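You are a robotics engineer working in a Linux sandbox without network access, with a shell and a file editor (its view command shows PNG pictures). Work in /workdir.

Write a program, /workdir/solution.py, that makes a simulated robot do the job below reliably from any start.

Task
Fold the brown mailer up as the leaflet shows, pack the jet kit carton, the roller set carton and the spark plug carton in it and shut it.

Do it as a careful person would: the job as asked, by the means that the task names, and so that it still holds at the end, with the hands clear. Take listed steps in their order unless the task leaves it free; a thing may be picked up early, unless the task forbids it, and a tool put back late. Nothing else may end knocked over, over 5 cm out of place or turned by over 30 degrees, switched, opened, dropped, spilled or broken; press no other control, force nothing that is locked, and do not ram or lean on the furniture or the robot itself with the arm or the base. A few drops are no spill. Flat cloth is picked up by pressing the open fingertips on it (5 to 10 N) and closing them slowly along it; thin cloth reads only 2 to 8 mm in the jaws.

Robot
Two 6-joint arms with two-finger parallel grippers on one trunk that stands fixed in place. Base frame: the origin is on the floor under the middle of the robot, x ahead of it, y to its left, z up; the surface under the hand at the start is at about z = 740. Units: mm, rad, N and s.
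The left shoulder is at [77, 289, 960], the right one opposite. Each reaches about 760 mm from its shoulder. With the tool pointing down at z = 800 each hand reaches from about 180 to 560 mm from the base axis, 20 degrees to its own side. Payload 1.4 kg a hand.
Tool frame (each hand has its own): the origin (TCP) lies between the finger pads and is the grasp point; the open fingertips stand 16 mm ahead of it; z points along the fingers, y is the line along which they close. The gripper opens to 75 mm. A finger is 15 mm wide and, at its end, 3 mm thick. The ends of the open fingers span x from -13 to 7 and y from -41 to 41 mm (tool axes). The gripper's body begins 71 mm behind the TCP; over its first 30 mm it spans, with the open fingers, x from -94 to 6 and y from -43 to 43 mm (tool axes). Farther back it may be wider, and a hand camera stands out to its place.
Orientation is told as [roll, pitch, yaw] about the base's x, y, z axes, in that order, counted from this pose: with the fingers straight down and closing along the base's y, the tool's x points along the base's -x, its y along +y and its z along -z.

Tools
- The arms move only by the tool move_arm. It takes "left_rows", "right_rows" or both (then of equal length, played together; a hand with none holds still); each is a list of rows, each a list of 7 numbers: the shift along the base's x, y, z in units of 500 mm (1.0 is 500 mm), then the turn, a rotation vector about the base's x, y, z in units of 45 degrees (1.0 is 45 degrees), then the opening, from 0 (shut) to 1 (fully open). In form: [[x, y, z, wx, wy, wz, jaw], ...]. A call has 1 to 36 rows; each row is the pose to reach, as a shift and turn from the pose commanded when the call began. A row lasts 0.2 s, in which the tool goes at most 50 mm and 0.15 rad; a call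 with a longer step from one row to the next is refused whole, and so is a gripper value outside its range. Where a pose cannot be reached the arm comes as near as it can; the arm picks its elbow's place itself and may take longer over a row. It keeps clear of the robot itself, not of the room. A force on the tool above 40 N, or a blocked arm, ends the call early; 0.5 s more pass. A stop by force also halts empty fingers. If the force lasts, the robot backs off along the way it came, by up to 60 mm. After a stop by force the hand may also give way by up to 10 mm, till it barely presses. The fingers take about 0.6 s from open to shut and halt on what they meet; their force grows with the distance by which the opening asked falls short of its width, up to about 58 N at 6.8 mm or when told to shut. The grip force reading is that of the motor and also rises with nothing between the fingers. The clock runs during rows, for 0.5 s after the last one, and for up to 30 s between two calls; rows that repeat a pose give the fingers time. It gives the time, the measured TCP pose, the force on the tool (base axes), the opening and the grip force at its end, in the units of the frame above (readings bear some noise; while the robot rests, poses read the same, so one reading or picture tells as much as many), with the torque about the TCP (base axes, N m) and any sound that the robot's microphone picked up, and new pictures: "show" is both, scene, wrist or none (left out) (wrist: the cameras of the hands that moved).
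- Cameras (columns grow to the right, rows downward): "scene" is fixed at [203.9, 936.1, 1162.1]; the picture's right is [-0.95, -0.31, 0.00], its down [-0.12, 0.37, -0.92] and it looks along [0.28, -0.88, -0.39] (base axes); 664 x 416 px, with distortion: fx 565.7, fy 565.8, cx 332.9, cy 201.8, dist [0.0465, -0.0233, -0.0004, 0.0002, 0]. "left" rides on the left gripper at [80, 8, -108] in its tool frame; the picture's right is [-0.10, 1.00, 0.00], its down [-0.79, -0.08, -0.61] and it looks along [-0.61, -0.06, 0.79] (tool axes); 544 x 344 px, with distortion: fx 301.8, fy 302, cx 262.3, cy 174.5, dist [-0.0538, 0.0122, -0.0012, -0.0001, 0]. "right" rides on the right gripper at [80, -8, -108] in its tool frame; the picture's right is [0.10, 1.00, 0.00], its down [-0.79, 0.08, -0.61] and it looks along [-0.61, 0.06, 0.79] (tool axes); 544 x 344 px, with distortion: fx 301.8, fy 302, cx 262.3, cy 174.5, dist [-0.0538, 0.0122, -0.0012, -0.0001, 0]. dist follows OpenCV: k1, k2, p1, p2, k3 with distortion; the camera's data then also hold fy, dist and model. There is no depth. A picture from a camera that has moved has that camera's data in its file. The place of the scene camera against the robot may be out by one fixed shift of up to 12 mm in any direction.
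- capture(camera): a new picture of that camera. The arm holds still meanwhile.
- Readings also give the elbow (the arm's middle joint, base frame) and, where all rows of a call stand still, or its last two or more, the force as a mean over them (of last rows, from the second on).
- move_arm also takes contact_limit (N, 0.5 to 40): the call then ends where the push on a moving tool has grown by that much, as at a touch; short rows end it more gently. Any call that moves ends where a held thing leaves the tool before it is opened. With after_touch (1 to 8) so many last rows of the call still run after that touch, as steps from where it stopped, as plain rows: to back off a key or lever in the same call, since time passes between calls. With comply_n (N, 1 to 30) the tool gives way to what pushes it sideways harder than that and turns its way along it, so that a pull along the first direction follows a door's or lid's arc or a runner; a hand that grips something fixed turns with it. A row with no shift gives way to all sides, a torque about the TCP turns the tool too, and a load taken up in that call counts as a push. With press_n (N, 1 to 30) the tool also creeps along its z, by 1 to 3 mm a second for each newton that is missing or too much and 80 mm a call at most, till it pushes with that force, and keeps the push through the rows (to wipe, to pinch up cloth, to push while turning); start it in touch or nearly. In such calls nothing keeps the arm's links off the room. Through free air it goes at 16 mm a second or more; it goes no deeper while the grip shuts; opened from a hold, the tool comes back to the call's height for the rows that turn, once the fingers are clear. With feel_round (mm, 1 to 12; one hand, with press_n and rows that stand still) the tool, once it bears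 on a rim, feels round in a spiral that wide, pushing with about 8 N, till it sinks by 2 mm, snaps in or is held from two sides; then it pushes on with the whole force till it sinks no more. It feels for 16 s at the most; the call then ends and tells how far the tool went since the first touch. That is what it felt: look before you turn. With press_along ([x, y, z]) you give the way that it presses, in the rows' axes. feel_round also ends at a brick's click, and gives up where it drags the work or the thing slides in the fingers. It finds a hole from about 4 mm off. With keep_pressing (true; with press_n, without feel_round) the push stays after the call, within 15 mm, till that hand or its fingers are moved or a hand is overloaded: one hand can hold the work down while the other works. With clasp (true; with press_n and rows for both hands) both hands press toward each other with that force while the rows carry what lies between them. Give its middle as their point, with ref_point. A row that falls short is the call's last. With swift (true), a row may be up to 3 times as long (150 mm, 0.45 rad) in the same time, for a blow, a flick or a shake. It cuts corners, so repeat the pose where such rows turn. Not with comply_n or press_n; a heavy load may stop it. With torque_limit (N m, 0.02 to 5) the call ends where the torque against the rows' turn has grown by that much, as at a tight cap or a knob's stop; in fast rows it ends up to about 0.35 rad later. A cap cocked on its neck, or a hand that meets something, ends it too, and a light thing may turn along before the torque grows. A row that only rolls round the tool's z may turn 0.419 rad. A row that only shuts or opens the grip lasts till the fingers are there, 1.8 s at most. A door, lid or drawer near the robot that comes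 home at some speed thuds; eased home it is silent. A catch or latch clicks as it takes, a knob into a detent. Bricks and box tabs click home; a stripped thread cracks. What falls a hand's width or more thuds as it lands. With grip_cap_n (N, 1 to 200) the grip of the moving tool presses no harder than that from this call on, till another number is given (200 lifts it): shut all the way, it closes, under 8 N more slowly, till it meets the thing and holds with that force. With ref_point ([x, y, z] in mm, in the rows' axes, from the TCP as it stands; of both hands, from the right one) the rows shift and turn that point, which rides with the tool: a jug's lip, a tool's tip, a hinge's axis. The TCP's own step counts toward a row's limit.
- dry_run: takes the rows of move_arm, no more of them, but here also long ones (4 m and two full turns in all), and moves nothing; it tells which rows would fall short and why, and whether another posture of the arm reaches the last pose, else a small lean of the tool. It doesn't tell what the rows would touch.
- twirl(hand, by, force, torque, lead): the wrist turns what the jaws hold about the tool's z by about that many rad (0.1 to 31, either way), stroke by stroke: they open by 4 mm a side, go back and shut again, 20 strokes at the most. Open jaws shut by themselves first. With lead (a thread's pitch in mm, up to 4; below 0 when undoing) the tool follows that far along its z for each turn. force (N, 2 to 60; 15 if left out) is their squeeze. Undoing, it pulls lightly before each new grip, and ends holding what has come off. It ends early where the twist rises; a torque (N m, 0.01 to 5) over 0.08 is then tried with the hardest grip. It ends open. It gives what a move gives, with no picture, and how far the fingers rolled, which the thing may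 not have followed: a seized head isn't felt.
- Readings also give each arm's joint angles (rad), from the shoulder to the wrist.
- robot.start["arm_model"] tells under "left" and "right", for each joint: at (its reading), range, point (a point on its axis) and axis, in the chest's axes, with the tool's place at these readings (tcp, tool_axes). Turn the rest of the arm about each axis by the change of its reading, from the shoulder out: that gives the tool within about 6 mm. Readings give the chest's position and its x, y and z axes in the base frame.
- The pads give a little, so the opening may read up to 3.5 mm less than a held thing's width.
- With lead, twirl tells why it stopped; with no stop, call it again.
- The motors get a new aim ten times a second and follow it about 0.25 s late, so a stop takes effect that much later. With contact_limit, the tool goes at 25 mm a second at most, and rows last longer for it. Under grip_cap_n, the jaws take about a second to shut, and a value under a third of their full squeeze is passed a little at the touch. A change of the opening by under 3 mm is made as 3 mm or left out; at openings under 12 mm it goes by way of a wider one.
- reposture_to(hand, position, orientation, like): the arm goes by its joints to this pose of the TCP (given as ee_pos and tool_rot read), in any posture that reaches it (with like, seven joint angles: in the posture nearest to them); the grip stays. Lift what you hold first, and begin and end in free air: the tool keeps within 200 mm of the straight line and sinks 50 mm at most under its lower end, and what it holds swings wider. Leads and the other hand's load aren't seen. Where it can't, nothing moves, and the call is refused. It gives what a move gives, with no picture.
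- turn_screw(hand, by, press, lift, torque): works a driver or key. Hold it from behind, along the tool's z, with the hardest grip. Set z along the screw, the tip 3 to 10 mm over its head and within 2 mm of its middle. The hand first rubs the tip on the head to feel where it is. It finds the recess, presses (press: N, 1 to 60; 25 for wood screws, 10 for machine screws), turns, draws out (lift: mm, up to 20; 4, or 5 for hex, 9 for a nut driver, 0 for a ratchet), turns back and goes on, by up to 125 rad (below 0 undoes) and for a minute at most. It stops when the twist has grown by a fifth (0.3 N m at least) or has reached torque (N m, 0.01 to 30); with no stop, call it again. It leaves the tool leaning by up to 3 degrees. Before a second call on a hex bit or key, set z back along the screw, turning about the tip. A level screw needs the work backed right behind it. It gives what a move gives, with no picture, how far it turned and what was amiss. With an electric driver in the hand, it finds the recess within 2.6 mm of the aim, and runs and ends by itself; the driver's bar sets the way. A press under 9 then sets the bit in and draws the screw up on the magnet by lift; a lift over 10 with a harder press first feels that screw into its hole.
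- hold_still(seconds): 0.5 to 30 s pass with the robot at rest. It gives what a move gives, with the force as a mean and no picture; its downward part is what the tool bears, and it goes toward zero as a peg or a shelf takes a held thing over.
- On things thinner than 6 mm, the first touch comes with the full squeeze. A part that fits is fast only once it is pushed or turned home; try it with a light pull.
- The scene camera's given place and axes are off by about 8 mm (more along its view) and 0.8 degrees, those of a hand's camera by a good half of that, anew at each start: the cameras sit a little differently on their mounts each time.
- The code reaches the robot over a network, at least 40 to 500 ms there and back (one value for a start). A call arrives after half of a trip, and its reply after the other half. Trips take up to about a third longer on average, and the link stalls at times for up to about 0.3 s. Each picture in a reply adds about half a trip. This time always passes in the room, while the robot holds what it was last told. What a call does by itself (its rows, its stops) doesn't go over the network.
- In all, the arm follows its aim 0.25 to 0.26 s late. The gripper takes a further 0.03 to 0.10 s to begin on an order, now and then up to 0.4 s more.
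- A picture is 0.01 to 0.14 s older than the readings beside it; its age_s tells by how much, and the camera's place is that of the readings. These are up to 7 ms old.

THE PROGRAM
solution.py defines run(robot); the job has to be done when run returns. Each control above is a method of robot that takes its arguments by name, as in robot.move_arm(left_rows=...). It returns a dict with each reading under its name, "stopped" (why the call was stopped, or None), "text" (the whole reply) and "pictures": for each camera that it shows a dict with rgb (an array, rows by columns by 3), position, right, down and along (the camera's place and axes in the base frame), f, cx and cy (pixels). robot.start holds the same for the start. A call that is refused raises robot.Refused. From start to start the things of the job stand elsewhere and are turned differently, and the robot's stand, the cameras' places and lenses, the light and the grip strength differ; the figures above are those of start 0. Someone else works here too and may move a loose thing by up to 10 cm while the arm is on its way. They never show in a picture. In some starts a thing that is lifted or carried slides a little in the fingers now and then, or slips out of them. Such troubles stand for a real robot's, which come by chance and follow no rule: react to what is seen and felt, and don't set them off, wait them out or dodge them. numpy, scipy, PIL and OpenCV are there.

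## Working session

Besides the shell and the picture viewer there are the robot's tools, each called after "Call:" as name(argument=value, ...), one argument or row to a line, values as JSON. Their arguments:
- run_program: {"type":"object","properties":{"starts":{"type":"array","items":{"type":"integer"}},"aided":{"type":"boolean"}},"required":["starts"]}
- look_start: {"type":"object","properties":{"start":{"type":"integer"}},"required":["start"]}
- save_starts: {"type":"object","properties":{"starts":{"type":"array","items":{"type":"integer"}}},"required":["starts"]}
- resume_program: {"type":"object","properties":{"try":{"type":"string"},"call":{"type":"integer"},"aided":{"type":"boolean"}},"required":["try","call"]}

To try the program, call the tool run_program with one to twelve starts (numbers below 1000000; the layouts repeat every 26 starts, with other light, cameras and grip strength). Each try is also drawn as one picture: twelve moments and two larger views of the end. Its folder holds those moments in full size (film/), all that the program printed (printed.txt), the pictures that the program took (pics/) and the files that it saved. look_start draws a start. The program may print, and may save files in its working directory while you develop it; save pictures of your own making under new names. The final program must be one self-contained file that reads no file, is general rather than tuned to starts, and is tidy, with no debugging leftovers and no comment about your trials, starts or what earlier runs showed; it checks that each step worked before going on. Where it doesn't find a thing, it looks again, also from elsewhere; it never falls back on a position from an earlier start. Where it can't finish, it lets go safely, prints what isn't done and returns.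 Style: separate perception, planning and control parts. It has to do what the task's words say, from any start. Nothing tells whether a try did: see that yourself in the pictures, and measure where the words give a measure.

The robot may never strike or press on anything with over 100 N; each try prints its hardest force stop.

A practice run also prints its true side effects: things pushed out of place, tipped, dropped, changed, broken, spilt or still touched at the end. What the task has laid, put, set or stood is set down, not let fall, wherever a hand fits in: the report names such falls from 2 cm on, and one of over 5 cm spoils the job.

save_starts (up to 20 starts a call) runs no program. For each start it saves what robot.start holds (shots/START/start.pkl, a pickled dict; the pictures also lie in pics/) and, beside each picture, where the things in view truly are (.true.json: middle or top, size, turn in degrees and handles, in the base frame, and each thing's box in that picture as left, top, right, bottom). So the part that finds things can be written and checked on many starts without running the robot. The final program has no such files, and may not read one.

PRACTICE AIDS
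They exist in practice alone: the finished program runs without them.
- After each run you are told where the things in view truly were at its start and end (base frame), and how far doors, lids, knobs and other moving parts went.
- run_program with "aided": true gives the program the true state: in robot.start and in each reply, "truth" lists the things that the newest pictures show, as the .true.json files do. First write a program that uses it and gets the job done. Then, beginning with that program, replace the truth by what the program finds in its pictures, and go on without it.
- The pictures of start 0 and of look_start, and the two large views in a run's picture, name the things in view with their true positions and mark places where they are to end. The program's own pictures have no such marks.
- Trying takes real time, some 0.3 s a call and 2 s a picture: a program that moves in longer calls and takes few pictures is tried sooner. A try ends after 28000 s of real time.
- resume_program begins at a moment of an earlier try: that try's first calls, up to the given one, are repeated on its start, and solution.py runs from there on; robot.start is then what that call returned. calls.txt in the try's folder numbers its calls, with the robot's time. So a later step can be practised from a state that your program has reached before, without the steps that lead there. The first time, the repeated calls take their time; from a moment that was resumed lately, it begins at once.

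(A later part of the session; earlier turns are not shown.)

```bash
cd /workdir; cat src/80_walls.py
```

```text
FRONT, RIGHT = vec(-1, 0, 0), vec(0, -1, 0)


def flap_axes(outward, yaw, lean, pitch=0.0):
    """Tool axes with the wrist leaning outward, and by pitch toward the hand's camera."""
    return rot(np.cross(UP, outward) * np.radians(lean)) @ rot_z(yaw) @ DOWNWARD @ rot_y(-pitch)


def on_flap(pivot, outward, radius, angle, behind=0.0):
    """A point on a flap that hinges on the table, the way along the flap, and the way in which it folds."""
    along, folding = outward * cosd(angle) + UP * sind(angle), UP * cosd(angle) - outward * sind(angle)
    return vec(*pivot, CARD / 2) + radius * along - behind * folding, along, folding


class Skill:
    """What all skills share: the robot's motion, what has been seen, and ways to hold the mailer."""

    def __init__(self, motion, scout):
        self.motion, self.scout, self.world = motion, scout, motion.world

    @property
    def angle(self):
        return self.world.mailer.angle

    def near_side(self):
        return "left" if self.world.mailer.pose[1] > 0 else "right"

    def stance(self, worker):
        return Stance(self.motion, self.world.mailer.pose, worker)

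    @staticmethod
    def press(stance, spot, force):
        stance.move(hold=[spot.shifted(0, 0, 25)])
        stance.move(hold=[spot, spot.pushing(0, 0, -force)], step=6)

    @staticmethod
    def unpress(stance, spot):
        stance.move(hold=[spot])
        stance.move(hold=[spot.shifted(0, 0, 30), spot.shifted(0, 10, 120)])


class WallFolder(Skill):
    """Turns the flat blank into an open box."""

    LEVER_V = -72

    def slide_blank(self, target):
        """Drags the flat blank toward a pose with one fingertip of either hand."""
        motion, start = self.motion, self.world.mailer.pose
        for share in (1, 0.6, 0.3, 0.15):
            end = start + share * (target - start)
            spots = drag_spots(motion.arms, self.world, start, end)
            if spots:
                break
        else:
            raise Trouble("the blank lies out of reach")
        paths = {}
        for name, spot in spots.items():
            motion.hands[name].use(FINGERTIP)
            track = np.array([place(pose, spot) for pose in np.linspace(start, end, 9)])
            paths[name] = [Way(point, easy_axes(motion.arms[name], point), 0, 2.2 * heading - 5 * UP)
                           for point, heading in zip(track, unit(np.gradient(track, axis=0)))]
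        firsts = {name: path[0].relaxed() for name, path in paths.items()}
        motion.reach({name: way.shifted(0, 0, 60) for name, way in firsts.items()})
        motion.move({name: [way.shifted(0, 0, 10), way, way.pushing(0, 0, -5)] for name, way in firsts.items()}, 12)
        motion.sweep(paths)
        lasts = {name: motion.where(name).opened(0) for name in HANDS}
        motion.move({name: [way.pushing(0, 0, -5), way, way.shifted(0, 0, 80)] for name, way in lasts.items()})
        self.world.mailer.pose = end

    def start_front_wall(self):
        """Levers the front of the blank off the table, slips a finger under it and swings the wall up."""
        stance, v = self.stance(self.near_side()), self.LEVER_V
        stance.work_with(FULL_GAP / 2)
        anchor = Way(vec(92, -10, 2), hand_axes(-25, 0, 38), 0)

        def finger(u, z, lean, push=(0, 0, 0)):
            return Way(vec(u, v, z), flap_axes(FRONT, 90, lean), FULL_GAP, push)

        def lever(lean, follow, depth, top, push):
            def edge(angle):
                at = on_flap((61.5, v), FRONT, 191, angle + 0.3 * depth, 2.5)[0]
                slope = angle + min(angle / 2, 7)
                return finger(at[0], at[2] - depth, lean + follow * slope, push * vec(cosd(slope), 0, -sind(slope)))

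            stance.move([finger(-143, 30, lean), finger(-141, 9, lean)])
            stance.move([finger(-139, -1, lean, (0, 0, -6))], step=8)
            stance.move([finger(-131, -1, lean, (push, 0, -6))] * 2 + [edge(0)] * 3,
                        [anchor.pushing(3 - push, 0, -20)], step=4)
            stance.move([edge(angle) for angle in range(top + 1)], step=4)
            self.motion.pause(4)
            low = edge(0.3 * top).relaxed()
            stance.move([edge(angle) for angle in np.arange(top, 0.65 * top, -2)]
                        + [low, finger(low.at[0] - 22, low.at[2], lean)], step=8)
            stance.move(hold=[anchor.pushing(0, 0, -20)])

        stance.reach(finger(-150, 60, 4).shifted(0, -30, 0), anchor.shifted(0, 20, 90))
        self.press(stance, anchor, 20)
        if self.angle["back wall"] < 3:
            lever(lean=3.5, follow=-0.4, depth=0, top=23, push=6.0)
        if self.angle["back wall"] < 9:
            lever(lean=15, follow=0.25, depth=7, top=44, push=4.5)
        stance.move([finger(-140, 20, 25), finger(-128, 6, 25), finger(-110, 4, 25),
                     finger(-110, -1, 25, (1, 0, -4))], step=10)
        anchor, before = Way(vec(28, 20, 2), hand_axes(-20, 5, 34), 0), anchor
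        stance.move(hold=[before, before.shifted(0, 0, 45), anchor.shifted(0, 0, 45)], step=15)
        self.press(stance, anchor, 22)
        stance.move([self.behind_front_wall(angle, FULL_GAP) for angle in range(25, 91, 5)], step=8)
        stance.move([finger(-130, 45, 18), finger(-130, 100, 18)], step=15)
        self.unpress(stance, anchor)

    def behind_front_wall(self, angle, gap):
        lean = np.interp(angle, [110, 130], [25, 20])
        axes = flap_axes(FRONT, 90, lean)
        at, along, folding = on_flap((-61.5, self.LEVER_V), FRONT, 72, angle, CARD / 2)
        return Way(at + 17 * (axes[:, 2] if angle < 90 - lean else -along), axes, gap,
                   4 * folding - along * np.interp(angle, [30, 70], [3, 0]))

    def crease_front_wall(self, top):
        """Bends the front wall far enough over for it to spring back upright."""
        stance = self.stance(self.near_side())
        stance.work_with(-3)
        anchor = Way(vec(28, 20, 2), hand_axes(-20, 5, 34), 0)
        ready = Way(vec(-125, self.LEVER_V, 35), flap_axes(FRONT, 90, 12), 0)
        stance.reach(ready.shifted(0, 0, 70), anchor.shifted(0, 10, 100))
        self.press(stance, anchor, 22)
        stance.move([ready], step=20)
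        stance.move([self.behind_front_wall(angle, 0) for angle in np.linspace(55, top, 20)], step=8)
        end = self.behind_front_wall(top, 0)
        stance.move([end.pushing(*np.interp(top, [125, 148, 160], [5, 16, 23]) * unit(unit(end.push) - UP))] * 3)
        self.motion.pause(7)
        back = [self.behind_front_wall(angle, 0).relaxed() for angle in np.linspace(top - 8, 70, 4)]
        stance.move(back + [back[-1].shifted(-10, 0, 60)], step=10)
        self.unpress(stance, anchor)

    def crease_back_ear(self, side, top):
        """Folds a back ear over with one open finger while its wall is still low."""
        stance, u = self.stance(side), 103
        stance.work_with(-FULL_GAP / 2)
        anchor = Way(vec(-15, 35, 2), hand_axes(-30, -5, 32), 0)
        rise = UP * (u - 61.5) * np.tan(np.radians(self.angle["back wall"]))

        def finger(at, lean=30, push=(0, 0, 0)):
            return Way(vec(*at), rot_y(-14) @ flap_axes(RIGHT, 0, lean), FULL_GAP, push)

        def behind(angle):
            lean = np.interp(angle, [0, 60, 90, 150], [30, 40, 40, 20])
            at, along, folding = on_flap((u, -100), RIGHT, 56, angle, CARD / 2)
            way = finger(at + rise * np.interp(angle, [90, 150], [1.2, 0.5]), lean,
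                         1.5 * folding - along * np.interp(angle, [20, 60], [3.5, 0]))
            overlap = np.interp(angle, [0, 50], [6, 13])
            return way.backed(-overlap) if angle < 90 - lean else way.shifted(*-overlap * along)

        stance.reach(finger((u - 30, -190, 100)), anchor.shifted(10, 0, 125))
        stance.move([finger((u, -172, 12))], [anchor.shifted(8, 0, 40)])
        self.press(stance, anchor, 18)
        stance.move([finger((u, -166, 0), push=(0, 0, -4))], step=6)
        stance.move([finger((u, -152, 0), push=(0, 3.5, -3))] * 2, step=4)
        for first, last in ((0, 50), (50, 120), (120, top)):
            stance.move([behind(angle) for angle in np.linspace(first, last, 12)], step=8)
        self.motion.pause(7)
        back = [behind(angle).relaxed() for angle in np.linspace(top, 70, 8)]
        stance.move(back + [finger(back[-1].at + vec(-20, -15, 60))], step=10)
        self.unpress(stance, anchor)

    def crease_front_ear(self, side, top):
        """Swings a front ear round the end of its standing wall, which the other hand grips."""
        stance = self.stance(side)

        def on_wall(tilt, angle, gap=0, radius=50):
            at = on_flap((-61.5, 62 + 0.4 * (radius - 50)), FRONT, radius, angle)[0]
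            return Way(REAR + rot_y(tilt) @ (at - REAR), rot_y(tilt + angle - 90) @ hand_axes(-90, 0, 22), gap)

        def behind(angle, distance=4.5):
            along, folding = vec(sind(angle), -cosd(angle), 0), vec(cosd(angle), sind(angle), 0)
            return Way(vec(-64, -100, 35) + 43 * along - distance * folding,
                       flap_axes(-folding, max(angle - 90, -70), 18), 0, 1.5 * folding)

        tilt, wall = self.world.mailer.tilt, self.angle["front wall"]
        ready = behind(0, 35).relaxed()
        stance.reach(ready.shifted(0, 0, 100), on_wall(tilt, wall, 38, 115))
        stance.move([ready], [on_wall(tilt, wall, 38)], step=20)
        stance.move(hold=[on_wall(tilt, wall)] * 4 + [on_wall(0, 85), on_wall(0, 85).pushing(0, 0, -8)], step=8)
        lifted = [stance.to_base(way) for way in [on_wall(0, 88), on_wall(tilt, 90)] + [on_wall(tilt, 88, 38)] * 3
                  + [on_wall(tilt, 88, 38, 115)]]
        stance.follow_holder()
        stance.sweep([behind(angle) for angle in np.linspace(0, top, 20)], stride=4, limit=4)
        self.motion.pause(7)
        back = [behind(angle).relaxed() for angle in np.linspace(top, 60, 8)]
        stance.move(back, step=10)
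        stance.move([back[-1].shifted(0, 0, 100)])
        self.motion.move({stance.holder: lifted}, step=15)

    def turn_back_wall(self):
        """Grips the left back ear and turns the back wall up as far as the wrist allows; keeps the grip."""
        stance = self.stance("left")
        start = self.angle["back wall"]

        def on_ear(angle, gap=0):
            at = on_flap((61.5, -100), -FRONT, 46, angle, -28)[0]
            return Way(at, hand_axes(0, start - angle - 3), gap)

        ready = on_ear(start, 38)
        stance.reach(Way(ready.at + vec(-25, 0, 75), hand_axes(0, -20), 38))
        stance.move([ready.shifted(0, 0, 40), ready], step=15)
        stance.move([on_ear(start)] * 5)
        if not 0.5 < self.motion.opening("left") < 6:
            print("ear grip", self.motion.opening("left"))
        end = min(start + 63, 90)
        stance.move([on_ear(angle).pushing(0, 0, -8) for angle in np.linspace(start, end, 16)]
                    + [on_ear(end).pushing(0, 0, -12)])
        return end

    def trim_back_wall(self, change, force=12):
        """Turns the gripped back wall on, or back."""
        stance = self.stance("left")
        grip = stance.from_base(self.motion.hands["left"].goal)
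        turns = [rot_y(-angle) for angle in np.linspace(0, change, 2 + int(abs(change) / 4))]
        stance.move([Way(REAR + turn @ (grip.at - REAR), turn @ grip.axes, 0, (0, 0, -force)) for turn in turns])

    def let_go(self, name, away=(-10, 0, 90)):
        stance = self.stance(name)
        grip = stance.from_base(self.motion.hands[name].goal).relaxed()
        stance.move([grip] * 2 + [grip.opened(32)] * 4 + [grip.opened(32).shifted(*away)], step=25)

    def raise_back_wall(self):
        """Leaves the left hand holding the back wall upright."""
        weight = Way(vec(-25, 160, 2), hand_axes(0, 0, 25), 0)
        for _ in range(4):
            stance = self.stance("left")
            stance.reach(hold=weight.shifted(0, 10, 110))
            self.press(stance, weight, 6)
            for _ in range(3):
                self.scout.look(("tilt", "back wall"), hands=("left",))
                end = self.turn_back_wall()
                if end > 86:
                    break
                self.motion.pause(5)
                self.trim_back_wall(-25, force=3)
                self.let_go("left", (-30, 0, 70))
            self.unpress(stance, weight)
            self.angle["back wall"] = end
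            for _ in range(3):
                self.scout.look(("back wall",), hands=("right",))
                miss = 87.5 - self.angle["back wall"]
                if abs(miss) < 2.5:
                    return
                if abs(miss) > 12:
                    break
                self.trim_back_wall(miss)
            self.let_go("left")
            self.scout.look(("tilt", "back wall"))
        raise Trouble("the back wall does not come up")

    def grip_side_wall(self, side):
        stance = self.stance(side)
        grip = Way(vec(-8, -100, 35), flap_axes(RIGHT, 0, 0, 25), 38)
        stance.reach(grip.shifted(-25, -5, 95))
        stance.move([grip], step=20)
        stance.move([grip.opened(0)] * 4 + [grip.opened(0).pushing(0, 0, -6)])

    def start_side_wall(self, side):
        """Rolls the box a little with the holding hand, slips a finger under the side flap and lifts it."""
        stance, u = self.stance(side), -8
        stance.work_with(-FULL_GAP / 2)
        grip, edge = stance.from_base(self.motion.hands[stance.holder].goal), vec(0, 104, 0)

        def rolled(angle, force):
            return Way(edge + rot_x(-angle) @ (grip.at - edge), rot_x(-angle) @ grip.axes, 0, (0, 0, -force))

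        def under(angle):
            at, along, folding = on_flap((u, -103.3), RIGHT, 148, angle, CARD / 2)
            way = Way(at, flap_axes(RIGHT, 0, 36, 12), FULL_GAP, folding - along)
            return way.backed(-18)

        outside = under(0)._replace(at=vec(u, -268, 4)).relaxed()
        stance.reach(outside.shifted(0, 0, 90))
        stance.move([outside], step=25)
        stance.move(hold=[rolled(angle, 6) for angle in (0, 2, 4, 6, 8)])
        stance.move([outside.shifted(0, 32, 0)], step=8)
        stance.move(hold=[rolled(4, 6), rolled(0, 6), rolled(0, 12)], step=8)
        stance.move([under(angle) for angle in range(8, 57, 4)], step=10)
        self.motion.pause(2)
        back = [under(angle).relaxed() for angle in (45, 35, 25)]
        stance.move(back + [back[-1].shifted(0, -35, -5), back[-1].shifted(0, -45, 90)], step=15)

    def roll_side_wall(self, side):
        """Raises the outer wall, leads the inner wall over the ears and pinches it home."""
        stance, u = self.stance(side), -8

        def rising(angle):
            at, _, folding = on_flap((u, -103.3), RIGHT, np.interp(angle, [0, 50], [138, 128]), angle,
                                     np.interp(angle, [0, 50], [0, 4]))
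            return Way(at, flap_axes(RIGHT, 0, np.interp(angle, [10, 35], [42, 50]), 25), 0, folding)

        def over(angle):
            folding = vec(0, cosd(angle), -sind(angle))
            at = (vec(u, -101.5, 75) + 50 * vec(0, sind(angle), cosd(angle))
                  - folding * np.interp(angle, [0, 90, 135], [5, 2, 0]))
            axes = flap_axes(RIGHT, 0, np.interp(angle, [0, 30, 90, 135], [50, 50, 30, 0]), 25)
            gap = np.interp(angle, [0, 30, 60, 90, 135], [0, 45, 68, 64, 40])
            return Way(at - axes[:, 1] * gap / 2, axes, gap, folding * np.interp(angle, [90, 135], [2, 0]))

        def astride(z, gap, lean=0):
            v = -104.8 + max(gap, 14) / 2 - (75 - z) * sind(lean) * gap / 36
            return Way(vec(u, v, z), flap_axes(RIGHT, 0, -lean, 25), gap)

        ready = rising(10).relaxed().shifted(0, -12, 0)
        stance.reach(ready.shifted(0, 0, 110))
        stance.move([ready], step=25)
        stance.move([rising(angle) for angle in range(10, 91, 5)]
                    + [over(angle) for angle in np.linspace(0, 135, 19)], step=12)
        stance.move([astride(30, 36), astride(10, 36, 5)], step=6)
        self.motion.sounds = ""
        for gap in (28, 20, 14):
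            stance.move([astride(10, gap + 4, 5), astride(10, gap, 5)])
        for force in (10, 10, 30, 200):
            stance.move([astride(10, 0, 5)] * 4, grip_cap_n=force)
            if "click" in self.motion.sounds:
                break
        print("pinch", force, self.motion.opening(side), self.motion.sounds)
        free = astride(14, 0).shifted(0, -2, 0).opened(30)
        stance.move([free] * 3 + [free.shifted(-22, 0, 110)], grip_cap_n=200)
```

```bash
cd /workdir; cat src/10_head.py src/25_things.py src/60_control.py
```

```text
"""Folds a flat mailer, packs three cartons into it and shuts it.

Parts: models (arms, hands, mailer, cartons), perception, planning, control, skills, and the job.
Units are mm, N and degrees; joint angles are in rad.  The mailer's frame has its origin on the table
under the middle of the base, u toward the lid, v to the left and z up.
"""
import re
from collections import namedtuple
from functools import partial
from itertools import product

import cv2
import numpy as np
from scipy.optimize import least_squares
from scipy.spatial.distance import cdist
from scipy.spatial.transform import Rotation

cv2.setNumThreads(1)

TABLE = 740.0
HANDS = ("left", "right")
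CAMERAS = (*HANDS, "scene")
SIGN = {"left": 1, "right": -1}
OTHER = {"left": "right", "right": "left"}
UP = np.array([0.0, 0.0, 1.0])
DOWNWARD = np.diag([-1.0, 1.0, -1.0])
FULL_GAP = 75.0
FINGERTIP = np.array([0.0, 0.0, 16.0])


class Trouble(Exception):
    """A step did not work."""


# ======================================================================================================
# Geometry
# ======================================================================================================

def sind(angle):
    return np.sin(np.radians(angle))


def cosd(angle):
    return np.cos(np.radians(angle))


def vec(*values):
    return np.array(values, float)


def unit(v):
    return v / np.maximum(np.linalg.norm(v, axis=-1, keepdims=True), 1e-9)


def wrap(angle, period=360.0):
    return (angle + period / 2) % period - period / 2


def rot(rotation_vector):
    return cv2.Rodrigues(np.array(rotation_vector, float))[0]


def rotvec(matrix):
    return Rotation.from_matrix(matrix).as_rotvec()


def rot_x(angle):
    return rot([np.radians(angle), 0, 0])


def rot_y(angle):
    return rot([0, np.radians(angle), 0])


def rot_z(angle):
    return rot([0, 0, np.radians(angle)])


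def hand_axes(yaw, lean_u=0.0, lean_v=0.0):
    """Tool axes of a downward hand, turned by yaw, whose wrist leans toward +u and +v."""
    return rot(np.radians([-lean_v, lean_u, 0])) @ rot_z(yaw) @ DOWNWARD


def place(pose, points):
    """Base-frame positions of points given in a frame (x, y, yaw) on the table."""
    return np.asarray(points, float) @ rot_z(pose[2]).T + vec(pose[0], pose[1], TABLE)


def unplace(pose, points):
    return (np.asarray(points, float) - vec(pose[0], pose[1], TABLE)) @ rot_z(pose[2])


def at_height(points, z):
    return np.c_[points, np.full(len(points), float(z))]


def border_samples(polygon, spacing, margin=2.0):
    """Points along the sides of a polygon, with their outward normals."""
    following = np.roll(polygon, -1, 0)
    sense = np.sign((polygon[:, 0] * following[:, 1] - polygon[:, 1] * following[:, 0]).sum())
    points, normals = [], []
    for a, b in zip(polygon, following):
        length = np.linalg.norm(b - a)
        if length > 2 * margin + 1:
            along = (b - a) / length
            for s in np.linspace(margin, length - margin, max(2, int(length / spacing))):
                points.append(a + s * along)
                normals.append(sense * vec(along[1], -along[0]))
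    return np.array(points), np.array(normals)


def mirrored(half):
    """A polygon from its half with v > 0."""
    half = np.array(half, float)
    return np.vstack([half, half[::-1] * [1, -1]])


CARD = 3.0
REAR = vec(61.5, 0, CARD / 2)  # the middle of the crease between base and back wall
OUTLINE = mirrored([
    (-124.2, 3.9), (-126.4, 7.3), (-129.8, 9.5), (-133.7, 10.3), (-133.7, 100), (-132, 100), (-129.8, 131.8),
    (-116, 156.8), (-68.4, 156.8), (-65, 151.7), (-62.5, 152), (-63, 176.3), (-59, 176.3), (-55.9, 253),
    (-44, 253.2), (-43, 255.3), (-21, 255.3), (-20, 253.1), (20, 253.1), (21, 255.3), (43, 255.3), (44, 253.2),
    (55.9, 253), (59, 176.3), (63, 176.3), (62.5, 152), (65, 151.7), (68.4, 156.8), (116, 156.8), (129.8, 131.8),
    (132, 100), (137.5, 100), (143.1, 115.4), (154, 129.7), (169, 143.3), (186.8, 155.5), (224.5, 155.5),
    (246.7, 94), (254, 92), (254, 87.7), (301.3, 87.2), (311.1, 83.1), (317.7, 76.3), (320.5, 66.9)])


def footprint(pose):
    return place(pose, at_height(OUTLINE, 0))


Panel = namedtuple("Panel", "parent pivot outward shape")


def mailer_panels():
    """The panels of the flat blank, parents first.  Each hinges at its pivot, across its outward way."""
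    panels = {
        "base": Panel(None, (0, 0), (1, 0), mirrored([(-61.5, 103.3), (61.5, 103.3)])),
        "front wall": Panel("base", (-61.5, 0), (-1, 0), mirrored([(-133.7, 100), (-61.5, 100)])),
        "back wall": Panel("base", (61.5, 0), (1, 0), mirrored([(61.5, 100), (134.7, 100)])),
        "lid": Panel("back wall", (134.7, 0), (1, 0), mirrored([(134.7, 92.3), (254.2, 92.3)])),
        "tuck": Panel("lid", (254.2, 0), (1, 0),
                      mirrored([(254.2, 87.5), (301.3, 87.2), (314, 80), (320.5, 66.9)]))}
    ear = np.array([(65, 100), (132, 100), (129.8, 131.8), (116, 156.8), (68.4, 156.8), (65, 151.7)])
    wing = [(137.5, 92.3), (246.7, 92.3), (224.5, 155.5), (186.8, 155.5), (169, 143.3), (154, 129.7),
            (143.1, 115.4)]
    for side, s in SIGN.items():
        for name, parent, shape in (
                ("front ear", "front wall", ear * [-1, 1]),
                ("back ear", "back wall", ear),
                ("outer wall", "base", [(-63, 103.3), (63, 103.3), (63, 176.3), (-63, 176.3)]),
                ("wall top", side + " outer wall", [(-59, 176.3), (59, 176.3), (59, 183.1), (-59, 183.1)]),
                ("inner wall", side + " wall top", [(-59, 183.1), (59, 183.1), (55.9, 253.5), (-55.9, 253.5)]),
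                ("wing", "lid", wing)):
            shape = np.array(shape, float) * [1, s]
            panels[f"{side} {name}"] = Panel(parent, (0, shape[0, 1]), (0, s), shape)
    return panels


PANELS = mailer_panels()
RIMS = {name: border_samples(panel.shape, 20.0)[0] for name, panel in PANELS.items()}


class Mailer:
    """Where the mailer is, how far it tips back about its rear crease, and how far each panel is folded."""

    def __init__(self, pose):
        self.pose = np.array(pose, float)
        self.angle = dict.fromkeys(PANELS, 0.0)
        self.tilt = 0.0

    def frames(self):
        """Per panel, the turn and shift that take its flat coordinates to the base frame."""
        turn = rot_z(self.pose[2]) @ rot_y(self.tilt)
        frames = {"base": (turn, place(self.pose, REAR) - turn @ REAR)}
        for name, panel in list(PANELS.items())[1:]:
            pivot = vec(*panel.pivot, CARD / 2)
            fold = rot(vec(panel.outward[1], -panel.outward[0], 0) * np.radians(self.angle[name]))
            turn, shift = frames[panel.parent]
            frames[name] = (turn @ fold, shift + turn @ (pivot - fold @ pivot))
        return frames

    def rims(self):
        """Points all round each panel."""
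        return np.vstack([at_height(RIMS[name], CARD / 2) @ turn.T + shift
                          for name, (turn, shift) in self.frames().items()])


CartonKind = namedtuple("CartonKind", "size hues saturation slot")
CARTONS = {"jet kit": CartonKind((70, 46, 17), (105, 175), 0.17, 1),
           "roller set": CartonKind((62, 44, 19), (-160, -90), 0.22, -1),
           "spark plug": CartonKind((84, 24, 21), (63, 100), 0.27, 0)}


class Carton(namedtuple("Carton", "name pose size floor")):
    """A carton whose first side runs along the pose's yaw, on a floor that high above the table."""

    def corners(self):
        length, width, height = self.size
        return place(self.pose, cuboid((-length / 2, length / 2), (-width / 2, width / 2),
                                       (self.floor, self.floor + height)))

    def footprint(self):
        return self.corners()[[0, 2, 6, 4]]


# ======================================================================================================
# Control
# ======================================================================================================

class Way(namedtuple("Way", "at axes gap push", defaults=[(0.0, 0.0, 0.0)])):
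    """A pose of a hand's working point, the gap of its jaws and the force that it is to exert."""

    def shifted(self, *shift):
        return self._replace(at=vec(*shift) + self.at)

    def backed(self, distance):
        return self.shifted(*-distance * self.axes[:, 2])

    def opened(self, gap):
        return self._replace(gap=gap)

    def pushing(self, *force):
        return self._replace(push=vec(*force))

    def relaxed(self):
        return self.pushing(0, 0, 0)


class Hand:
    """What one arm was last told."""

    def __init__(self, arm, reading):
        self.arm = arm
        self.point = FINGERTIP
        self.commanded = arm.read_pose(reading)
        self.aim = arm.joints(reading) - arm.offset
        self.goal = self.way_at(self.aim + arm.offset, min(reading[arm.name + "_opening"], FULL_GAP))
        self.last_row = (self.aim, self.goal.gap)

    def way_at(self, q, gap):
        position, tool = self.arm.forward(q)
        return Way(position + tool @ self.point, tool, gap, np.zeros(3))

    def use(self, point):
        self.goal = self.goal._replace(at=self.goal.at + self.goal.axes @ (point - self.point))
        self.point = point

    def follow(self, ways, step):
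        """Joint aims along straight lines; the soft joints are wound up to give the push."""
        rows = []
        q = self.aim + self.arm.offset
        for way in ways:
            last, self.goal = self.goal, way
            shift, turn, gain = way.at - last.at, rotvec(way.axes @ last.axes.T), way.push - last.push
            lengths = np.linalg.norm([shift / step, turn / 0.12, gain / 3.0], axis=1)
            count = max(1, int(np.ceil(lengths.max())))
            for share in np.arange(1, count + 1) / count:
                at = last.at + share * shift
                q, self.miss = self.arm.inverse(at, rot(share * turn) @ last.axes, self.point, q)
                _, _, points, axes = self.arm.chain(q)
                windup = np.cross(axes, at - points) @ (last.push + share * gain) / Arm.STIFFNESS
                rows.append((q - self.arm.offset + windup, way.gap))
        self.aim = q - self.arm.offset
        return rows

    def swing(self, path, gap):
        """Joint aims along a path of true joint angles."""
        self.aim, self.goal = path[-1] - self.arm.offset, self.way_at(path[-1], gap)
        return [(q - self.arm.offset, gap) for q in path]

    def resynchronise(self, reading):
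        position, tool = self.arm.read_pose(reading)
        astray = (np.linalg.norm(position - self.commanded[0]) > 7
                  or np.linalg.norm(rotvec(tool @ self.commanded[1].T)) > 0.035)
        if astray:
            self.commanded = position, tool
        return astray

    def fall_short(self, reading, distance):
        """Takes the commanded pose back toward the measured one."""
        (position, tool), (told, told_tool) = self.arm.read_pose(reading), self.commanded
        share = min(1.0, (distance + 1) / (np.linalg.norm(position - told) + 1))
        self.commanded = told + share * (position - told), rot(share * rotvec(tool @ told_tool.T)) @ told_tool

    def command(self, row):
        low, high = self.arm.range.T
        return (*self.arm.forward(np.clip(row[0], low + 0.02, high - 0.02)), row[1])


class Motion:
    """Moves the true fingertips of both hands."""

    def __init__(self, robot, world):
        self.robot, self.world = robot, world
        self.reading = robot.start
        self.arms = {name: Arm(robot.start, name) for name in HANDS}
        self.hands = {name: Hand(self.arms[name], robot.start) for name in HANDS}
        self.sounds = ""

    def joints(self, name):
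        return self.arms[name].joints(self.reading)

    def opening(self, name):
        return self.reading[name + "_opening"]

    def where(self, name):
        return self.hands[name].way_at(self.joints(name), self.opening(name))

    def capture(self, camera):
        self.reading = {**self.reading, **self.robot.capture(camera=camera)}
        return self.reading

    def move(self, ways, step=35.0, **options):
        self.play({name: self.hands[name].follow(ways[name], step) for name in ways if ways[name]}, **options)

    def swing(self, joints, gaps=None, **options):
        """Moves through free air, and corrects the commanded pose if the hand shows it to be wrong."""
        for _ in range(2):
            start = np.array([hand.aim + hand.arm.offset for hand in self.hands.values()])
            end = np.array([joints.get(name, q) for name, q in zip(HANDS, start)])
            stops = [start, self.world.route(list(self.arms.values()), start, end), end]
            path = np.concatenate([np.linspace(a, b, 2 + int(np.abs(b - a).max() / 0.09))[1:]
                                   for a, b in zip(stops, stops[1:])])
            self.play({name: self.hands[name].swing(path[:, HANDS.index(name)], gaps[name] if gaps else FULL_GAP)
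                       for name in joints}, **options)
            if not [name for name in joints if self.hands[name].resynchronise(self.reading)]:
                return

    def reach(self, ways, **options):
        self.swing({name: self.arms[name].posture(way.at, way.axes, self.hands[name].point)[0]
                    for name, way in ways.items()}, {name: way.gap for name, way in ways.items()}, **options)

    def lag(self, name):
        return self.hands[name].goal.at - self.where(name).at

    def sweep(self, paths, stride=3, limit=6.0):
        """Follows paths against a resistance, adding force for as long as a fingertip lags."""
        extra = dict.fromkeys(paths, np.zeros(3))
        for i in range(0, max(map(len, paths.values())), stride):
            for skipped in (0, -1, -1):
                self.move({name: [way.pushing(*(extra[name] + way.push)) for way in path[i:i + stride][skipped:]]
                           for name, path in paths.items()}, step=8)
                for name in paths:
                    wanted = extra[name] + 0.15 * self.lag(name)
                    extra[name] = unit(wanted) * min(limit, np.linalg.norm(wanted))
                if max(np.linalg.norm(self.lag(name)) for name in paths) < 5:
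                    break

    def pause(self, seconds):
        self.reading = self.robot.hold_still(seconds=seconds)

    def play(self, plans, carrying=False, **options):
        """Runs joint aims of one or both hands together.

        A call also ends where a fold gives way in the jaws or a row falls a little short.  The robot then
        forgets what it was told, so both hands are told again and the remaining rows follow."""
        queue = [{} for _ in range(max(map(len, plans.values())))]
        for name, rows in plans.items():
            hand = self.hands[name]
            hand.last_row = rows[-1]
            for i, entry in enumerate(queue):
                entry[name] = hand.command(rows[min(i, len(rows) - 1)])
        shortfalls = 0
        for _ in range(60):
            queue = self.subdivide(queue)
            done, short = self.send(queue[:36], options)
            queue = queue[done:]
            stop = self.reading["stopped"]
            shortfalls += short > 0
            if stop and (carrying or "left the tool" not in stop) or short > 40 or shortfalls > 12:
                self.accept_pose()
                raise Trouble(stop or "a pose is out of reach")
            if stop:
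                resting = {name: hand.command(hand.last_row) for name, hand in self.hands.items()}
                queue = [{**resting, **row} for row in queue or [{}]]
            if not queue:
                return
        raise Trouble("the arms keep stopping")

    def subdivide(self, queue):
        """Splits rows that are longer than the robot allows."""
        rows = []
        last = {name: self.hands[name].commanded for name in queue[0]}
        for row in queue:
            steps = {name: (row[name][0] - last[name][0], rotvec(row[name][1] @ last[name][1].T)) for name in row}
            count = 1 + int(max(max(np.linalg.norm(shift) / 48, np.linalg.norm(turn) / 0.145)
                                for shift, turn in steps.values()))
            for share in np.arange(1, count + 1) / count:
                rows.append({name: (last[name][0] + share * shift, rot(share * turn) @ last[name][1], row[name][2])
                             for name, (shift, turn) in steps.items()})
            last = row
        return rows

    def send(self, rows, options):
        """One call of the robot; returns how many rows it ran and how far the last fell short."""
        arguments = dict(options)
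        for name in rows[0]:
            position, tool = self.hands[name].commanded
            arguments[name + "_rows"] = [
                np.r_[(row[name][0] - position) / 500, rotvec(row[name][1] @ tool.T) / (np.pi / 4),
                      np.clip(row[name][2] / FULL_GAP, 0, 1)].tolist() for row in rows]
        self.reading = reading = self.robot.move_arm(**arguments)
        self.sounds += str(reading.get("heard") or "")
        shortfalls = {name: (int(row), float(miss)) for name, row, miss in re.findall(
            r"(left|right) hand out of reach.*?\(row (\d+).*?short by ([\d.]+)", reading["text"])}
        ends = [row for row, _ in shortfalls.values()] + re.findall(r"row (\d+)", reading["stopped"] or "")[:1]
        done = min([len(rows), *map(int, ends)])
        for name, hand in self.hands.items():
            if reading["stopped"]:
                hand.commanded = hand.arm.read_pose(reading)
            elif name in rows[0]:
                hand.commanded = rows[done - 1][name][:2]
                if name in shortfalls:
                    hand.fall_short(reading, shortfalls[name][1])
        return done, max([0.0] + [miss + 0.1 for _, miss in shortfalls.values()])

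    def accept_pose(self):
        """Takes the present pose of both hands as their goal."""
        for name, hand in self.hands.items():
            hand.aim = self.joints(name) - hand.arm.offset
            hand.goal = hand.way_at(self.joints(name), hand.goal.gap)
            hand.last_row = (hand.aim, hand.goal.gap)
```

```bash
cd /workdir; cat src/70_look.py src/90_job.py harness.py
```

```text
class Stance:
    """Ways in the mailer's frame, written for a working right hand and mirrored for a working left one."""

    def __init__(self, motion, pose, worker):
        self.motion, self.pose = motion, np.array(pose)
        self.worker, self.holder = worker, OTHER[worker]
        self.mirror = np.diag([1.0, -SIGN[worker], 1.0])
        for hand in motion.hands.values():
            hand.use(FINGERTIP)

    def work_with(self, sideways):
        """Puts the working point beside the middle of the fingertips."""
        self.motion.hands[self.worker].use(self.mirror @ (FINGERTIP + vec(0, sideways, 0)))

    def to_base(self, way):
        turn = rot_z(self.pose[2]) @ self.mirror
        return Way(place(self.pose, self.mirror @ way.at), turn @ way.axes @ self.mirror, way.gap, turn @ way.push)

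    def from_base(self, way):
        back = self.mirror @ rot_z(-self.pose[2])
        return Way(self.mirror @ unplace(self.pose, way.at), back @ way.axes @ self.mirror, way.gap, back @ way.push)

    def tip(self):
        return self.from_base(self.motion.where(self.worker)).at

    def move(self, work=(), hold=(), step=35.0, **options):
        self.motion.move({self.worker: [self.to_base(way) for way in work],
                          self.holder: [self.to_base(way) for way in hold]}, step, **options)

    def reach(self, work=None, hold=None, **options):
        ways = {self.worker: work, self.holder: hold}
        self.motion.reach({name: self.to_base(way) for name, way in ways.items() if way}, **options)

    def sweep(self, path, **options):
        self.motion.sweep({self.worker: [self.to_base(way) for way in path]}, **options)

    def follow_holder(self):
        """Allows for the way that the gripping hand has taken the mailer off its place."""
        self.pose[:2] -= self.motion.lag(self.holder)[:2]


# ======================================================================================================
# Skills
# ======================================================================================================

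class Scout:
    """Takes the pictures and keeps what they show."""

    def __init__(self, motion):
        self.motion, self.arms, self.world = motion, motion.arms, motion.world
        self.scene_camera = nominal_camera(motion.reading["pictures"]["scene"])
        self.colours, self.fingertips = {}, {}
        self.rounds, self.round_poses = [], []

    def capture(self, camera):
        return View(camera, self.motion.capture(camera)).register(self.arms, self.scene_camera)

    def park(self):
        self.motion.swing({name: parked(arm) for name, arm in self.arms.items()})

    def views_from(self, eye, target, hands=HANDS):
        """Pictures by the hands from eye toward target (mailer's frame, mirrored for the right hand)."""
        ends = np.array([eye, target], float)
        self.motion.swing({name: aim_camera(self.arms[name], self.world,
                                            *place(self.world.mailer.pose, ends * [1, SIGN[name], 1]))
                           for name in hands})
        return [self.capture(name) for name in hands]

    def survey(self):
        """Finds the flat blank, the cartons and the table."""
        views = [View(camera, self.motion.reading).register(self.arms, self.scene_camera) for camera in CAMERAS]
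        self.park()
        views += [self.capture(camera) for camera in CAMERAS]
        for reach in (450, 650, None):
            pose, area = search_blank(views, (400, 0), 400, np.arange(-180, 180, 4), 8.0)
            if area > 30000:
                break
            if reach is None:
                raise Trouble("the mailer is nowhere to be seen")
            views += [self.view_of(name, vec(reach, 150 * SIGN[name], TABLE)) for name in HANDS]
            self.park()
        self.world.mailer = Mailer(pose)
        views = self.calibrate(7)
        for eye, target in (((40, 130, 330), (300, 100, 0)), ((-30, 230, 330), (120, 380, 0)),
                            ((-110, 230, 330), (-80, 380, 0))):
            views += self.views_from(eye, target)
        for name in HANDS:
            self.colours[name] = table_colour([view for view in views if view.camera == name], self.world.mailer.pose)
        found = {name: find_carton(views, self.colours, name) for name in CARTONS}
        footprints = [carton.footprint() for carton in found.values() if carton]
        self.world.table = TableMap(views, self.colours, footprints + [footprint(self.world.mailer.pose)])
        self.world.cartons = {name: found[name] or self.search_carton(name) for name in CARTONS}

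    def calibrate(self, count):
        """Looks at the flat blank from all sides and calibrates arms and cameras on its outline."""
        pose, views = self.world.mailer.pose, []
        self.park()
        scene = self.capture("scene")
        for name, arm in self.arms.items():
            for q in calibration_tour(arm, self.arms[OTHER[name]], pose, count):
                self.motion.swing({name: q})
                views.append(self.capture(name))
        guesses = [search_blank([view], pose, 70, pose[2] + np.arange(-15, 16, 3), 6.0)[0] for view in views]
        for reaches in ((18, 12, 8, 5, 3, 2), (6, 3, 2)):
            sightings = [sight_blank(view, guess, reaches) for view, guess in zip(views, guesses)]
            rounds = self.rounds + [[sighting for sighting in sightings if sighting]]
            poses, self.miss = calibrate(self.arms, rounds, self.round_poses + [pose], self.fingertips)
            pose, guesses = poses[-1], [poses[-1]] * len(views)
            for name, arm in self.arms.items():
                own = [view.register(self.arms, None) for view in views if view.camera == name]
                self.fingertips[name] = max(sight_fingertips(arm, own), self.fingertips.get(name, []), key=len)
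        if min(sum(s.view.camera == name for s in rounds[-1]) for name in HANDS) < 3:
            raise Trouble("the cameras do not see the blank well enough")
        self.rounds, self.round_poses, self.world.mailer.pose = rounds, poses, pose
        self.motion.accept_pose()
        guess = search_blank([scene], pose, 90, pose[2] + np.arange(-6, 7, 3), 6.0)[0]
        sighting = sight_blank(scene, guess, (10, 6, 4, 3, 2))
        if sighting:
            self.scene_camera = place(pose, sighting.eye), rot_z(pose[2]) @ sighting.axes
            self.colours["scene"] = table_colour([scene.register(self.arms, self.scene_camera)], pose)
        return views

    def view_of(self, name, target):
        arm = self.arms[name]
        eye = target - 130 * unit((target - arm.points[0]) * [1, 1, 0]) + 330 * UP
        self.motion.swing({name: aim_camera(arm, self.world, eye, target)})
        return self.capture(name)

    def search_carton(self, name):
        """Looks where a carton was last seen, and then all over the table."""
        targets = [vec(x, side * y, TABLE) for side in (1, -1)
                   for x, y in ((450, 280), (320, 400), (100, 520), (600, 200))]
        targets = [target for target in targets if self.world.table.read(self.world.table.support, target) > 0]
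        if name in self.world.cartons:
            last = self.world.cartons[name].pose
            targets.sort(key=lambda target: np.linalg.norm(target[:2] - last[:2]))
            targets.insert(0, vec(*last[:2], TABLE))
        for target in targets:
            hand = "left" if unplace(self.world.mailer.pose, target)[1] > 0 else "right"
            carton = find_carton([self.view_of(hand, target)], self.colours, name)
            if carton:
                return carton
        raise Trouble(f"the {name} carton is nowhere to be seen")

    def look(self, moved=(), hands=HANDS):
        """Measures the mailer afresh.  Moved names the panels that may be far from where they were."""
        tall = self.world.mailer.angle["back wall"] > 50
        eye, target = ((-170, 190, 370), (10, 30, 90)) if tall else ((-130, 170, 340), (20, 30, 0))
        views = self.views_from(eye, target, hands)
        views += [self.capture(camera) for camera in self.colours if camera not in hands]
        self.measure(views, moved)
        return views


# ======================================================================================================
# The job
# ======================================================================================================

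class Job:
    """Runs the skills in their order, looks at what each one did, and repeats it where it fell short."""

    SET_PER_DEGREE = 0.6  # the share of a bend that a crease keeps

    def __init__(self, robot):
        self.world = World()
        self.motion = Motion(robot, self.world)
        self.scout = Scout(self.motion)
        self.walls, self.packer, self.lid = (skill(self.motion, self.scout)
                                             for skill in (WallFolder, Packer, LidCloser))

    @property
    def angle(self):
        return self.world.mailer.angle

    def steps(self):
        return [("find the mailer and the cartons", self.scout.survey),
                ("bring the blank within reach", self.position_blank),
                ("fold up the front wall", self.fold_front_wall),
                *[(f"fold in the {side} back ear", partial(self.fold_back_ear, side)) for side in HANDS],
                *[(f"fold in the {side} front ear", partial(self.fold_front_ear, side)) for side in HANDS],
                ("fold up the back wall", self.walls.raise_back_wall),
                *[(f"roll the {side} side wall", partial(self.fold_side_wall, side)) for side in HANDS[::-1]],
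                *[(f"pack the {name} carton", partial(self.pack, name)) for name in CARTONS],
                ("fold the tuck", self.fold_tuck),
                *[(f"fold the {side} wing", partial(self.fold_wing, side)) for side in HANDS],
                ("shut the lid", self.shut_lid)]

    def position_blank(self):
        scout = self.scout
        target = working_pose(self.world.table, self.world.cartons.values())
        area = swept_area(self.world.mailer.pose, target)
        room = self.world.table.distances(area)
        for name in CARTONS:
            if self.world.table.read(room, self.world.cartons[name].footprint()).min() < 12:
                self.packer.set_aside(name, area)
        for _ in range(6):
            if (np.abs(target - self.world.mailer.pose) < vec(10, 25, 4)).all():
                break
            self.walls.slide_blank(target)
            scout.look(("pose",))
        scout.calibrate(8)

    def crease(self, panel, bend, tops, rests, moved=()):
        """Bends a panel over, farther each time, until it comes to rest in the wanted range."""
        top, most = tops
        for _ in range(4):
            before = self.angle[panel]
            bend(top)
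            self.angle[panel] = np.mean(rests)
            self.scout.look((panel, *moved))
            rest = self.angle[panel]
            if rest >= rests[0]:
                return
            if rest > min(before + 25, 50):
                top = min(most, top + (np.mean(rests) - rest) / self.SET_PER_DEGREE)
        if rest < rests[0] - 12:
            raise Trouble(f"the {panel} does not stay folded")

    def fold_front_wall(self):
        for _ in range(4):
            self.walls.start_front_wall()
            self.scout.look(("tilt", "back wall", "front wall"))
            if self.angle["front wall"] > 25:
                break
        else:
            raise Trouble("no finger gets under the front wall")
        self.crease("front wall", self.walls.crease_front_wall, (148, 160), (80, 92),
                    ("left front ear", "right front ear"))

    def fold_back_ear(self, side):
        self.crease(f"{side} back ear", partial(self.walls.crease_back_ear, side), (160, 172), (80, 98))

    def fold_front_ear(self, side):
        self.crease(f"{side} front ear", partial(self.walls.crease_front_ear, side), (150, 165), (78, 96),
                    ("front wall",))

    def fold_side_wall(self, side):
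        panels = [f"{side} {part}" for part in ("outer wall", "wall top", "inner wall")]
        if side == "left":
            self.walls.grip_side_wall("right")
        for _ in range(3):
            self.walls.start_side_wall(side)
            self.scout.look(panels[:1], hands=(side,))
            if self.angle[panels[0]] > 14:
                break
        else:
            raise Trouble(f"no finger gets under the {side} side wall")
        self.walls.roll_side_wall(side)
        self.angle.update(dict.fromkeys(panels, 90.0))
        self.scout.look(panels, hands=(side,))
        if sum(self.angle[panel] for panel in panels) < 255:
            raise Trouble(f"the {side} side wall does not lock")
        self.walls.let_go(OTHER[side])
        self.scout.look(("back wall",))

    def pack(self, name):
        self.packer.pack(name)
        self.scout.look()

    def fold_tuck(self):
        self.crease("tuck", self.lid.crease_tuck, (116, 130), (48, 70), ("lid",))

    def fold_wing(self, side):
        self.crease(f"{side} wing", partial(self.lid.crease_wing, side), (163, 174), (88, 102), ("lid",))

    def shut_lid(self):
        self.lid.shut()
        self.angle.update(lid=90.0, tuck=90.0)
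        self.scout.look(("lid", "tuck"))
        if self.angle["lid"] + self.angle["back wall"] < 174:
            raise Trouble("the lid does not stay shut")


def run(robot):
    job = Job(robot)
    steps = job.steps()
    while steps:
        try:
            steps[0][1]()
        except (Trouble, robot.Refused) as trouble:
            print(f"Stopped: {trouble}.  Not done: {'; '.join(name for name, _ in steps)}.")
            return
        steps.pop(0)
"""dev wrapper: logging of calls, views and truth; aided measuring; resuming"""
import sys,pickle,time,traceback,resource,os,glob,copy
os.environ['OPENBLAS_NUM_THREADS']='1'
import numpy as np, main as M
np.set_printoptions(precision=1,suppress=True,linewidth=200)
SHORT={n:''.join(w[0] for w in n.split()) for n in M.PANELS}
def say(*a):
    with open('detail.txt','a') as f: print(*a,file=f)
M.print=say
class Spy:
    def __init__(s,robot):
        s.robot=robot; s.start=robot.start; s.Refused=robot.Refused; s.calls=0; s.truth={}; s.last=robot.start; s.note(robot.start)
    def note(s,r):
        for t in r.get('truth') or []: s.truth[t['name'].replace('brown mailer ','').replace('lid wing','wing').replace(' flap','')]=dict(t,call=s.calls)
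    def __getattr__(s,n):
        if n.startswith('__'): raise AttributeError(n)
        def f(**k):
            r=getattr(s.robot,n)(**k); s.calls+=1; s.note(r); s.last=r
            for l in r['text'].split('\n'):
                if n=='move_arm' and l and not l.startswith(('left_','right_','chest','time','left joints','right joints')): say(' >',s.calls,where(),l.replace('approached as far as the arm can','')[:150])
            return r
        return f
def where():
    st=[f for f in traceback.extract_stack() if f.filename.endswith('main.py') and f.name not in('play','send','move','swing','reach','sweep','press','unpress')]
    return f'{st[-1].name}:{st[-1].lineno}' if st else ''
LOG=dict(moves=[]); OPT=dict(aided=False)
def patch(cls,name):
    def deco(f):
        old=getattr(cls,name,None); setattr(cls,name,lambda *a,**k:f(old,*a,**k))
    return deco
def slim(r): return {k:v for k,v in r.items() if k not in('pictures','text','truth','arm_model')}
M.View.__getstate__=lambda s:{k:v for k,v in s.__dict__.items() if not(isinstance(v,np.ndarray) and v.size>1000)}
M.Motion.__getstate__=lambda s:{k:v for k,v in s.__dict__.items() if k not in('robot','reading')}
@patch(M.Motion,'play')
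def _(old,s,plans,**k):
    try: old(s,plans,**k)
    finally: LOG['moves'].append(dict(call=s.robot.calls,at=where(),r=slim(s.reading),A={n:t['now'] for n,t in s.robot.truth.items() if 'now' in t and t['call']==s.robot.calls},things={n:t for n,t in s.robot.truth.items() if 'tilt' in t and t['call']==s.robot.calls},goal={h:tuple(s.hands[h].goal) for h in M.HANDS},true={h:tuple(s.where(h)) for h in M.HANDS}))
@patch(M.Scout,'capture')
def _(old,s,cam):
    v=old(s,cam); spy=s.motion.robot; pic=dict(spy.last['pictures'][cam]); pic['rgb']=M.cv2.imencode('.png',pic['rgb'])[1]; v.call=spy.calls
    with open('views.pkl','ab') as f: pickle.dump(dict(call=spy.calls,cam=cam,pic=pic,eye=v.eye,axes=v.axes,r=slim(v.reading),truth=dict(spy.truth),tag=OPT.get('step')),f)
    return v
def true_mailer(T):
    m=M.Mailer([*T['brown mailer']['centre'][:2],M.wrap(T['brown mailer']['yaw']+90)]); m.tilt=float(T['brown mailer']['tilt']); c=T['brown mailer']['call']
    for n in M.PANELS:
        if n in T: m.angle[n]=T[n]['now']
    N=[n for n in M.PANELS if n in T and T[n]['call']>=c-3]
    def res(x):
        m.pose,m.tilt=x[:3],x[3]; F=m.frames()
        return np.concatenate([F[n][0]@M.vec(*pivot(n),1.5)+F[n][1]-T[n]['pivot'] for n in N]+[(x-x0)*[1,1,1,1]])
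    x0=np.r_[m.pose,m.tilt]; res(M.least_squares(res,x0,loss='soft_l1').x); return m
def pivot(n):
    u,v=M.PANELS[n].pivot
    return {'front ear':-98.5,'back ear':98.5,'wing':192}.get(n.split(' ',1)[-1],u),v
def mapped(T,anchor):
    m=true_mailer(T); t,c=anchor; m.pose=np.r_[M.place(c,M.unplace(t,np.r_[m.pose[:2],740]))[:2],m.pose[2]+c[2]-t[2]]; return m
@patch(M.Scout,'calibrate')
def _(old,s,*a):
    r=old(s,*a); T=s.motion.robot.truth
    if T: s.anchor=(true_mailer(T).pose,s.world.mailer.pose.copy())
    say('cal',s.world.mailer.pose,s.anchor[0] if T else '','miss %.2f'%s.miss,[len(x) for x in s.rounds],{h:len(f) for h,f in s.fingertips.items()}); return r
def brief(m): return '(%.0f %.0f %.1f t%.0f) '%(*m.pose,m.tilt)+' '.join('%s%.0f'%(SHORT[n],a) for n,a in m.angle.items() if abs(a)>1.5)
@patch(M.Scout,'measure')
def _(old,s,views,moved,*a,**k):
    T=s.motion.robot.truth; prior=copy.deepcopy(s.world.mailer); true=mapped(T,s.anchor) if T else None; r=None
    try:
        if OPT['aided']: s.world.mailer=copy.deepcopy(true)
        else: r=old(s,views,moved,*a,**k)
    finally:
        LOG.setdefault('looks',[]).append(dict(calls=[v.call for v in views],prior=prior,moved=moved,true=true,got=copy.deepcopy(s.world.mailer),step=OPT.get('step')))
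        say(' look',s.motion.robot.calls,brief(s.world.mailer))
        if true and not OPT['aided']: say('   err',s.world.mailer.pose-true.pose,'t%.0f'%(s.world.mailer.tilt-true.tilt),*['%s%+.0f'%(SHORT[n],s.world.mailer.angle[n]-a) for n,a in true.angle.items() if abs(s.world.mailer.angle[n]-a)>3])
    return r
def drive(robot,aided=False,upto=99,resume=None,after=None):
    spy=Spy(robot); OPT['aided']=aided; first=0; job=None; i=0; name=''
    try:
        if resume:
            for f in glob.glob(f'/workdir/runs/{resume}*/states.pkl'):
                for st in pickle.load(open(f,'rb')):
                    if abs(st['time']-robot.start['time'])<1.5 and np.abs(np.array(st['pos'])-robot.start['left_ee_pos']).max()<1: found=st
            job=pickle.loads(found['job']); first=found['next']; spy.calls=found['call']; spy.truth={**found['truth'],**spy.truth}; job.motion.robot=spy; job.motion.reading=robot.start
        else: job=M.Job(spy)
        states=[]; OPT['job']=job
        for i,(name,step) in list(enumerate(job.steps()))[first:upto]:
            OPT['step']=name; say('#',i,name,'call',spy.calls,'t',spy.last.get('time')); step()
            LOG.update(arms=job.scout.arms,scene=job.scout.scene_camera,colours=job.scout.colours)
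            states.append(dict(time=job.motion.reading['time'],pos=job.motion.reading['left_ee_pos'],call=spy.calls,next=i+1,truth=dict(spy.truth),job=pickle.dumps(job))); pickle.dump(states,open('states.pkl','wb'))
        if after: after(job)
        print('ALL DONE')
    except M.Trouble as e: print('TROUBLE',i,name,e); say(traceback.format_exc())
    except Exception: print('ERROR',i,name,traceback.format_exc()[-300:]); say(traceback.format_exc())
    if job: LOG.update(arms=job.scout.arms,scene=job.scout.scene_camera,colours=job.scout.colours)
    pickle.dump(LOG,open('log.pkl','wb'))
    print('t',spy.last.get('time'),'calls',spy.calls,'cpu',round(time.process_time()),'MB',resource.getrusage(0).ru_maxrss//1024)
```

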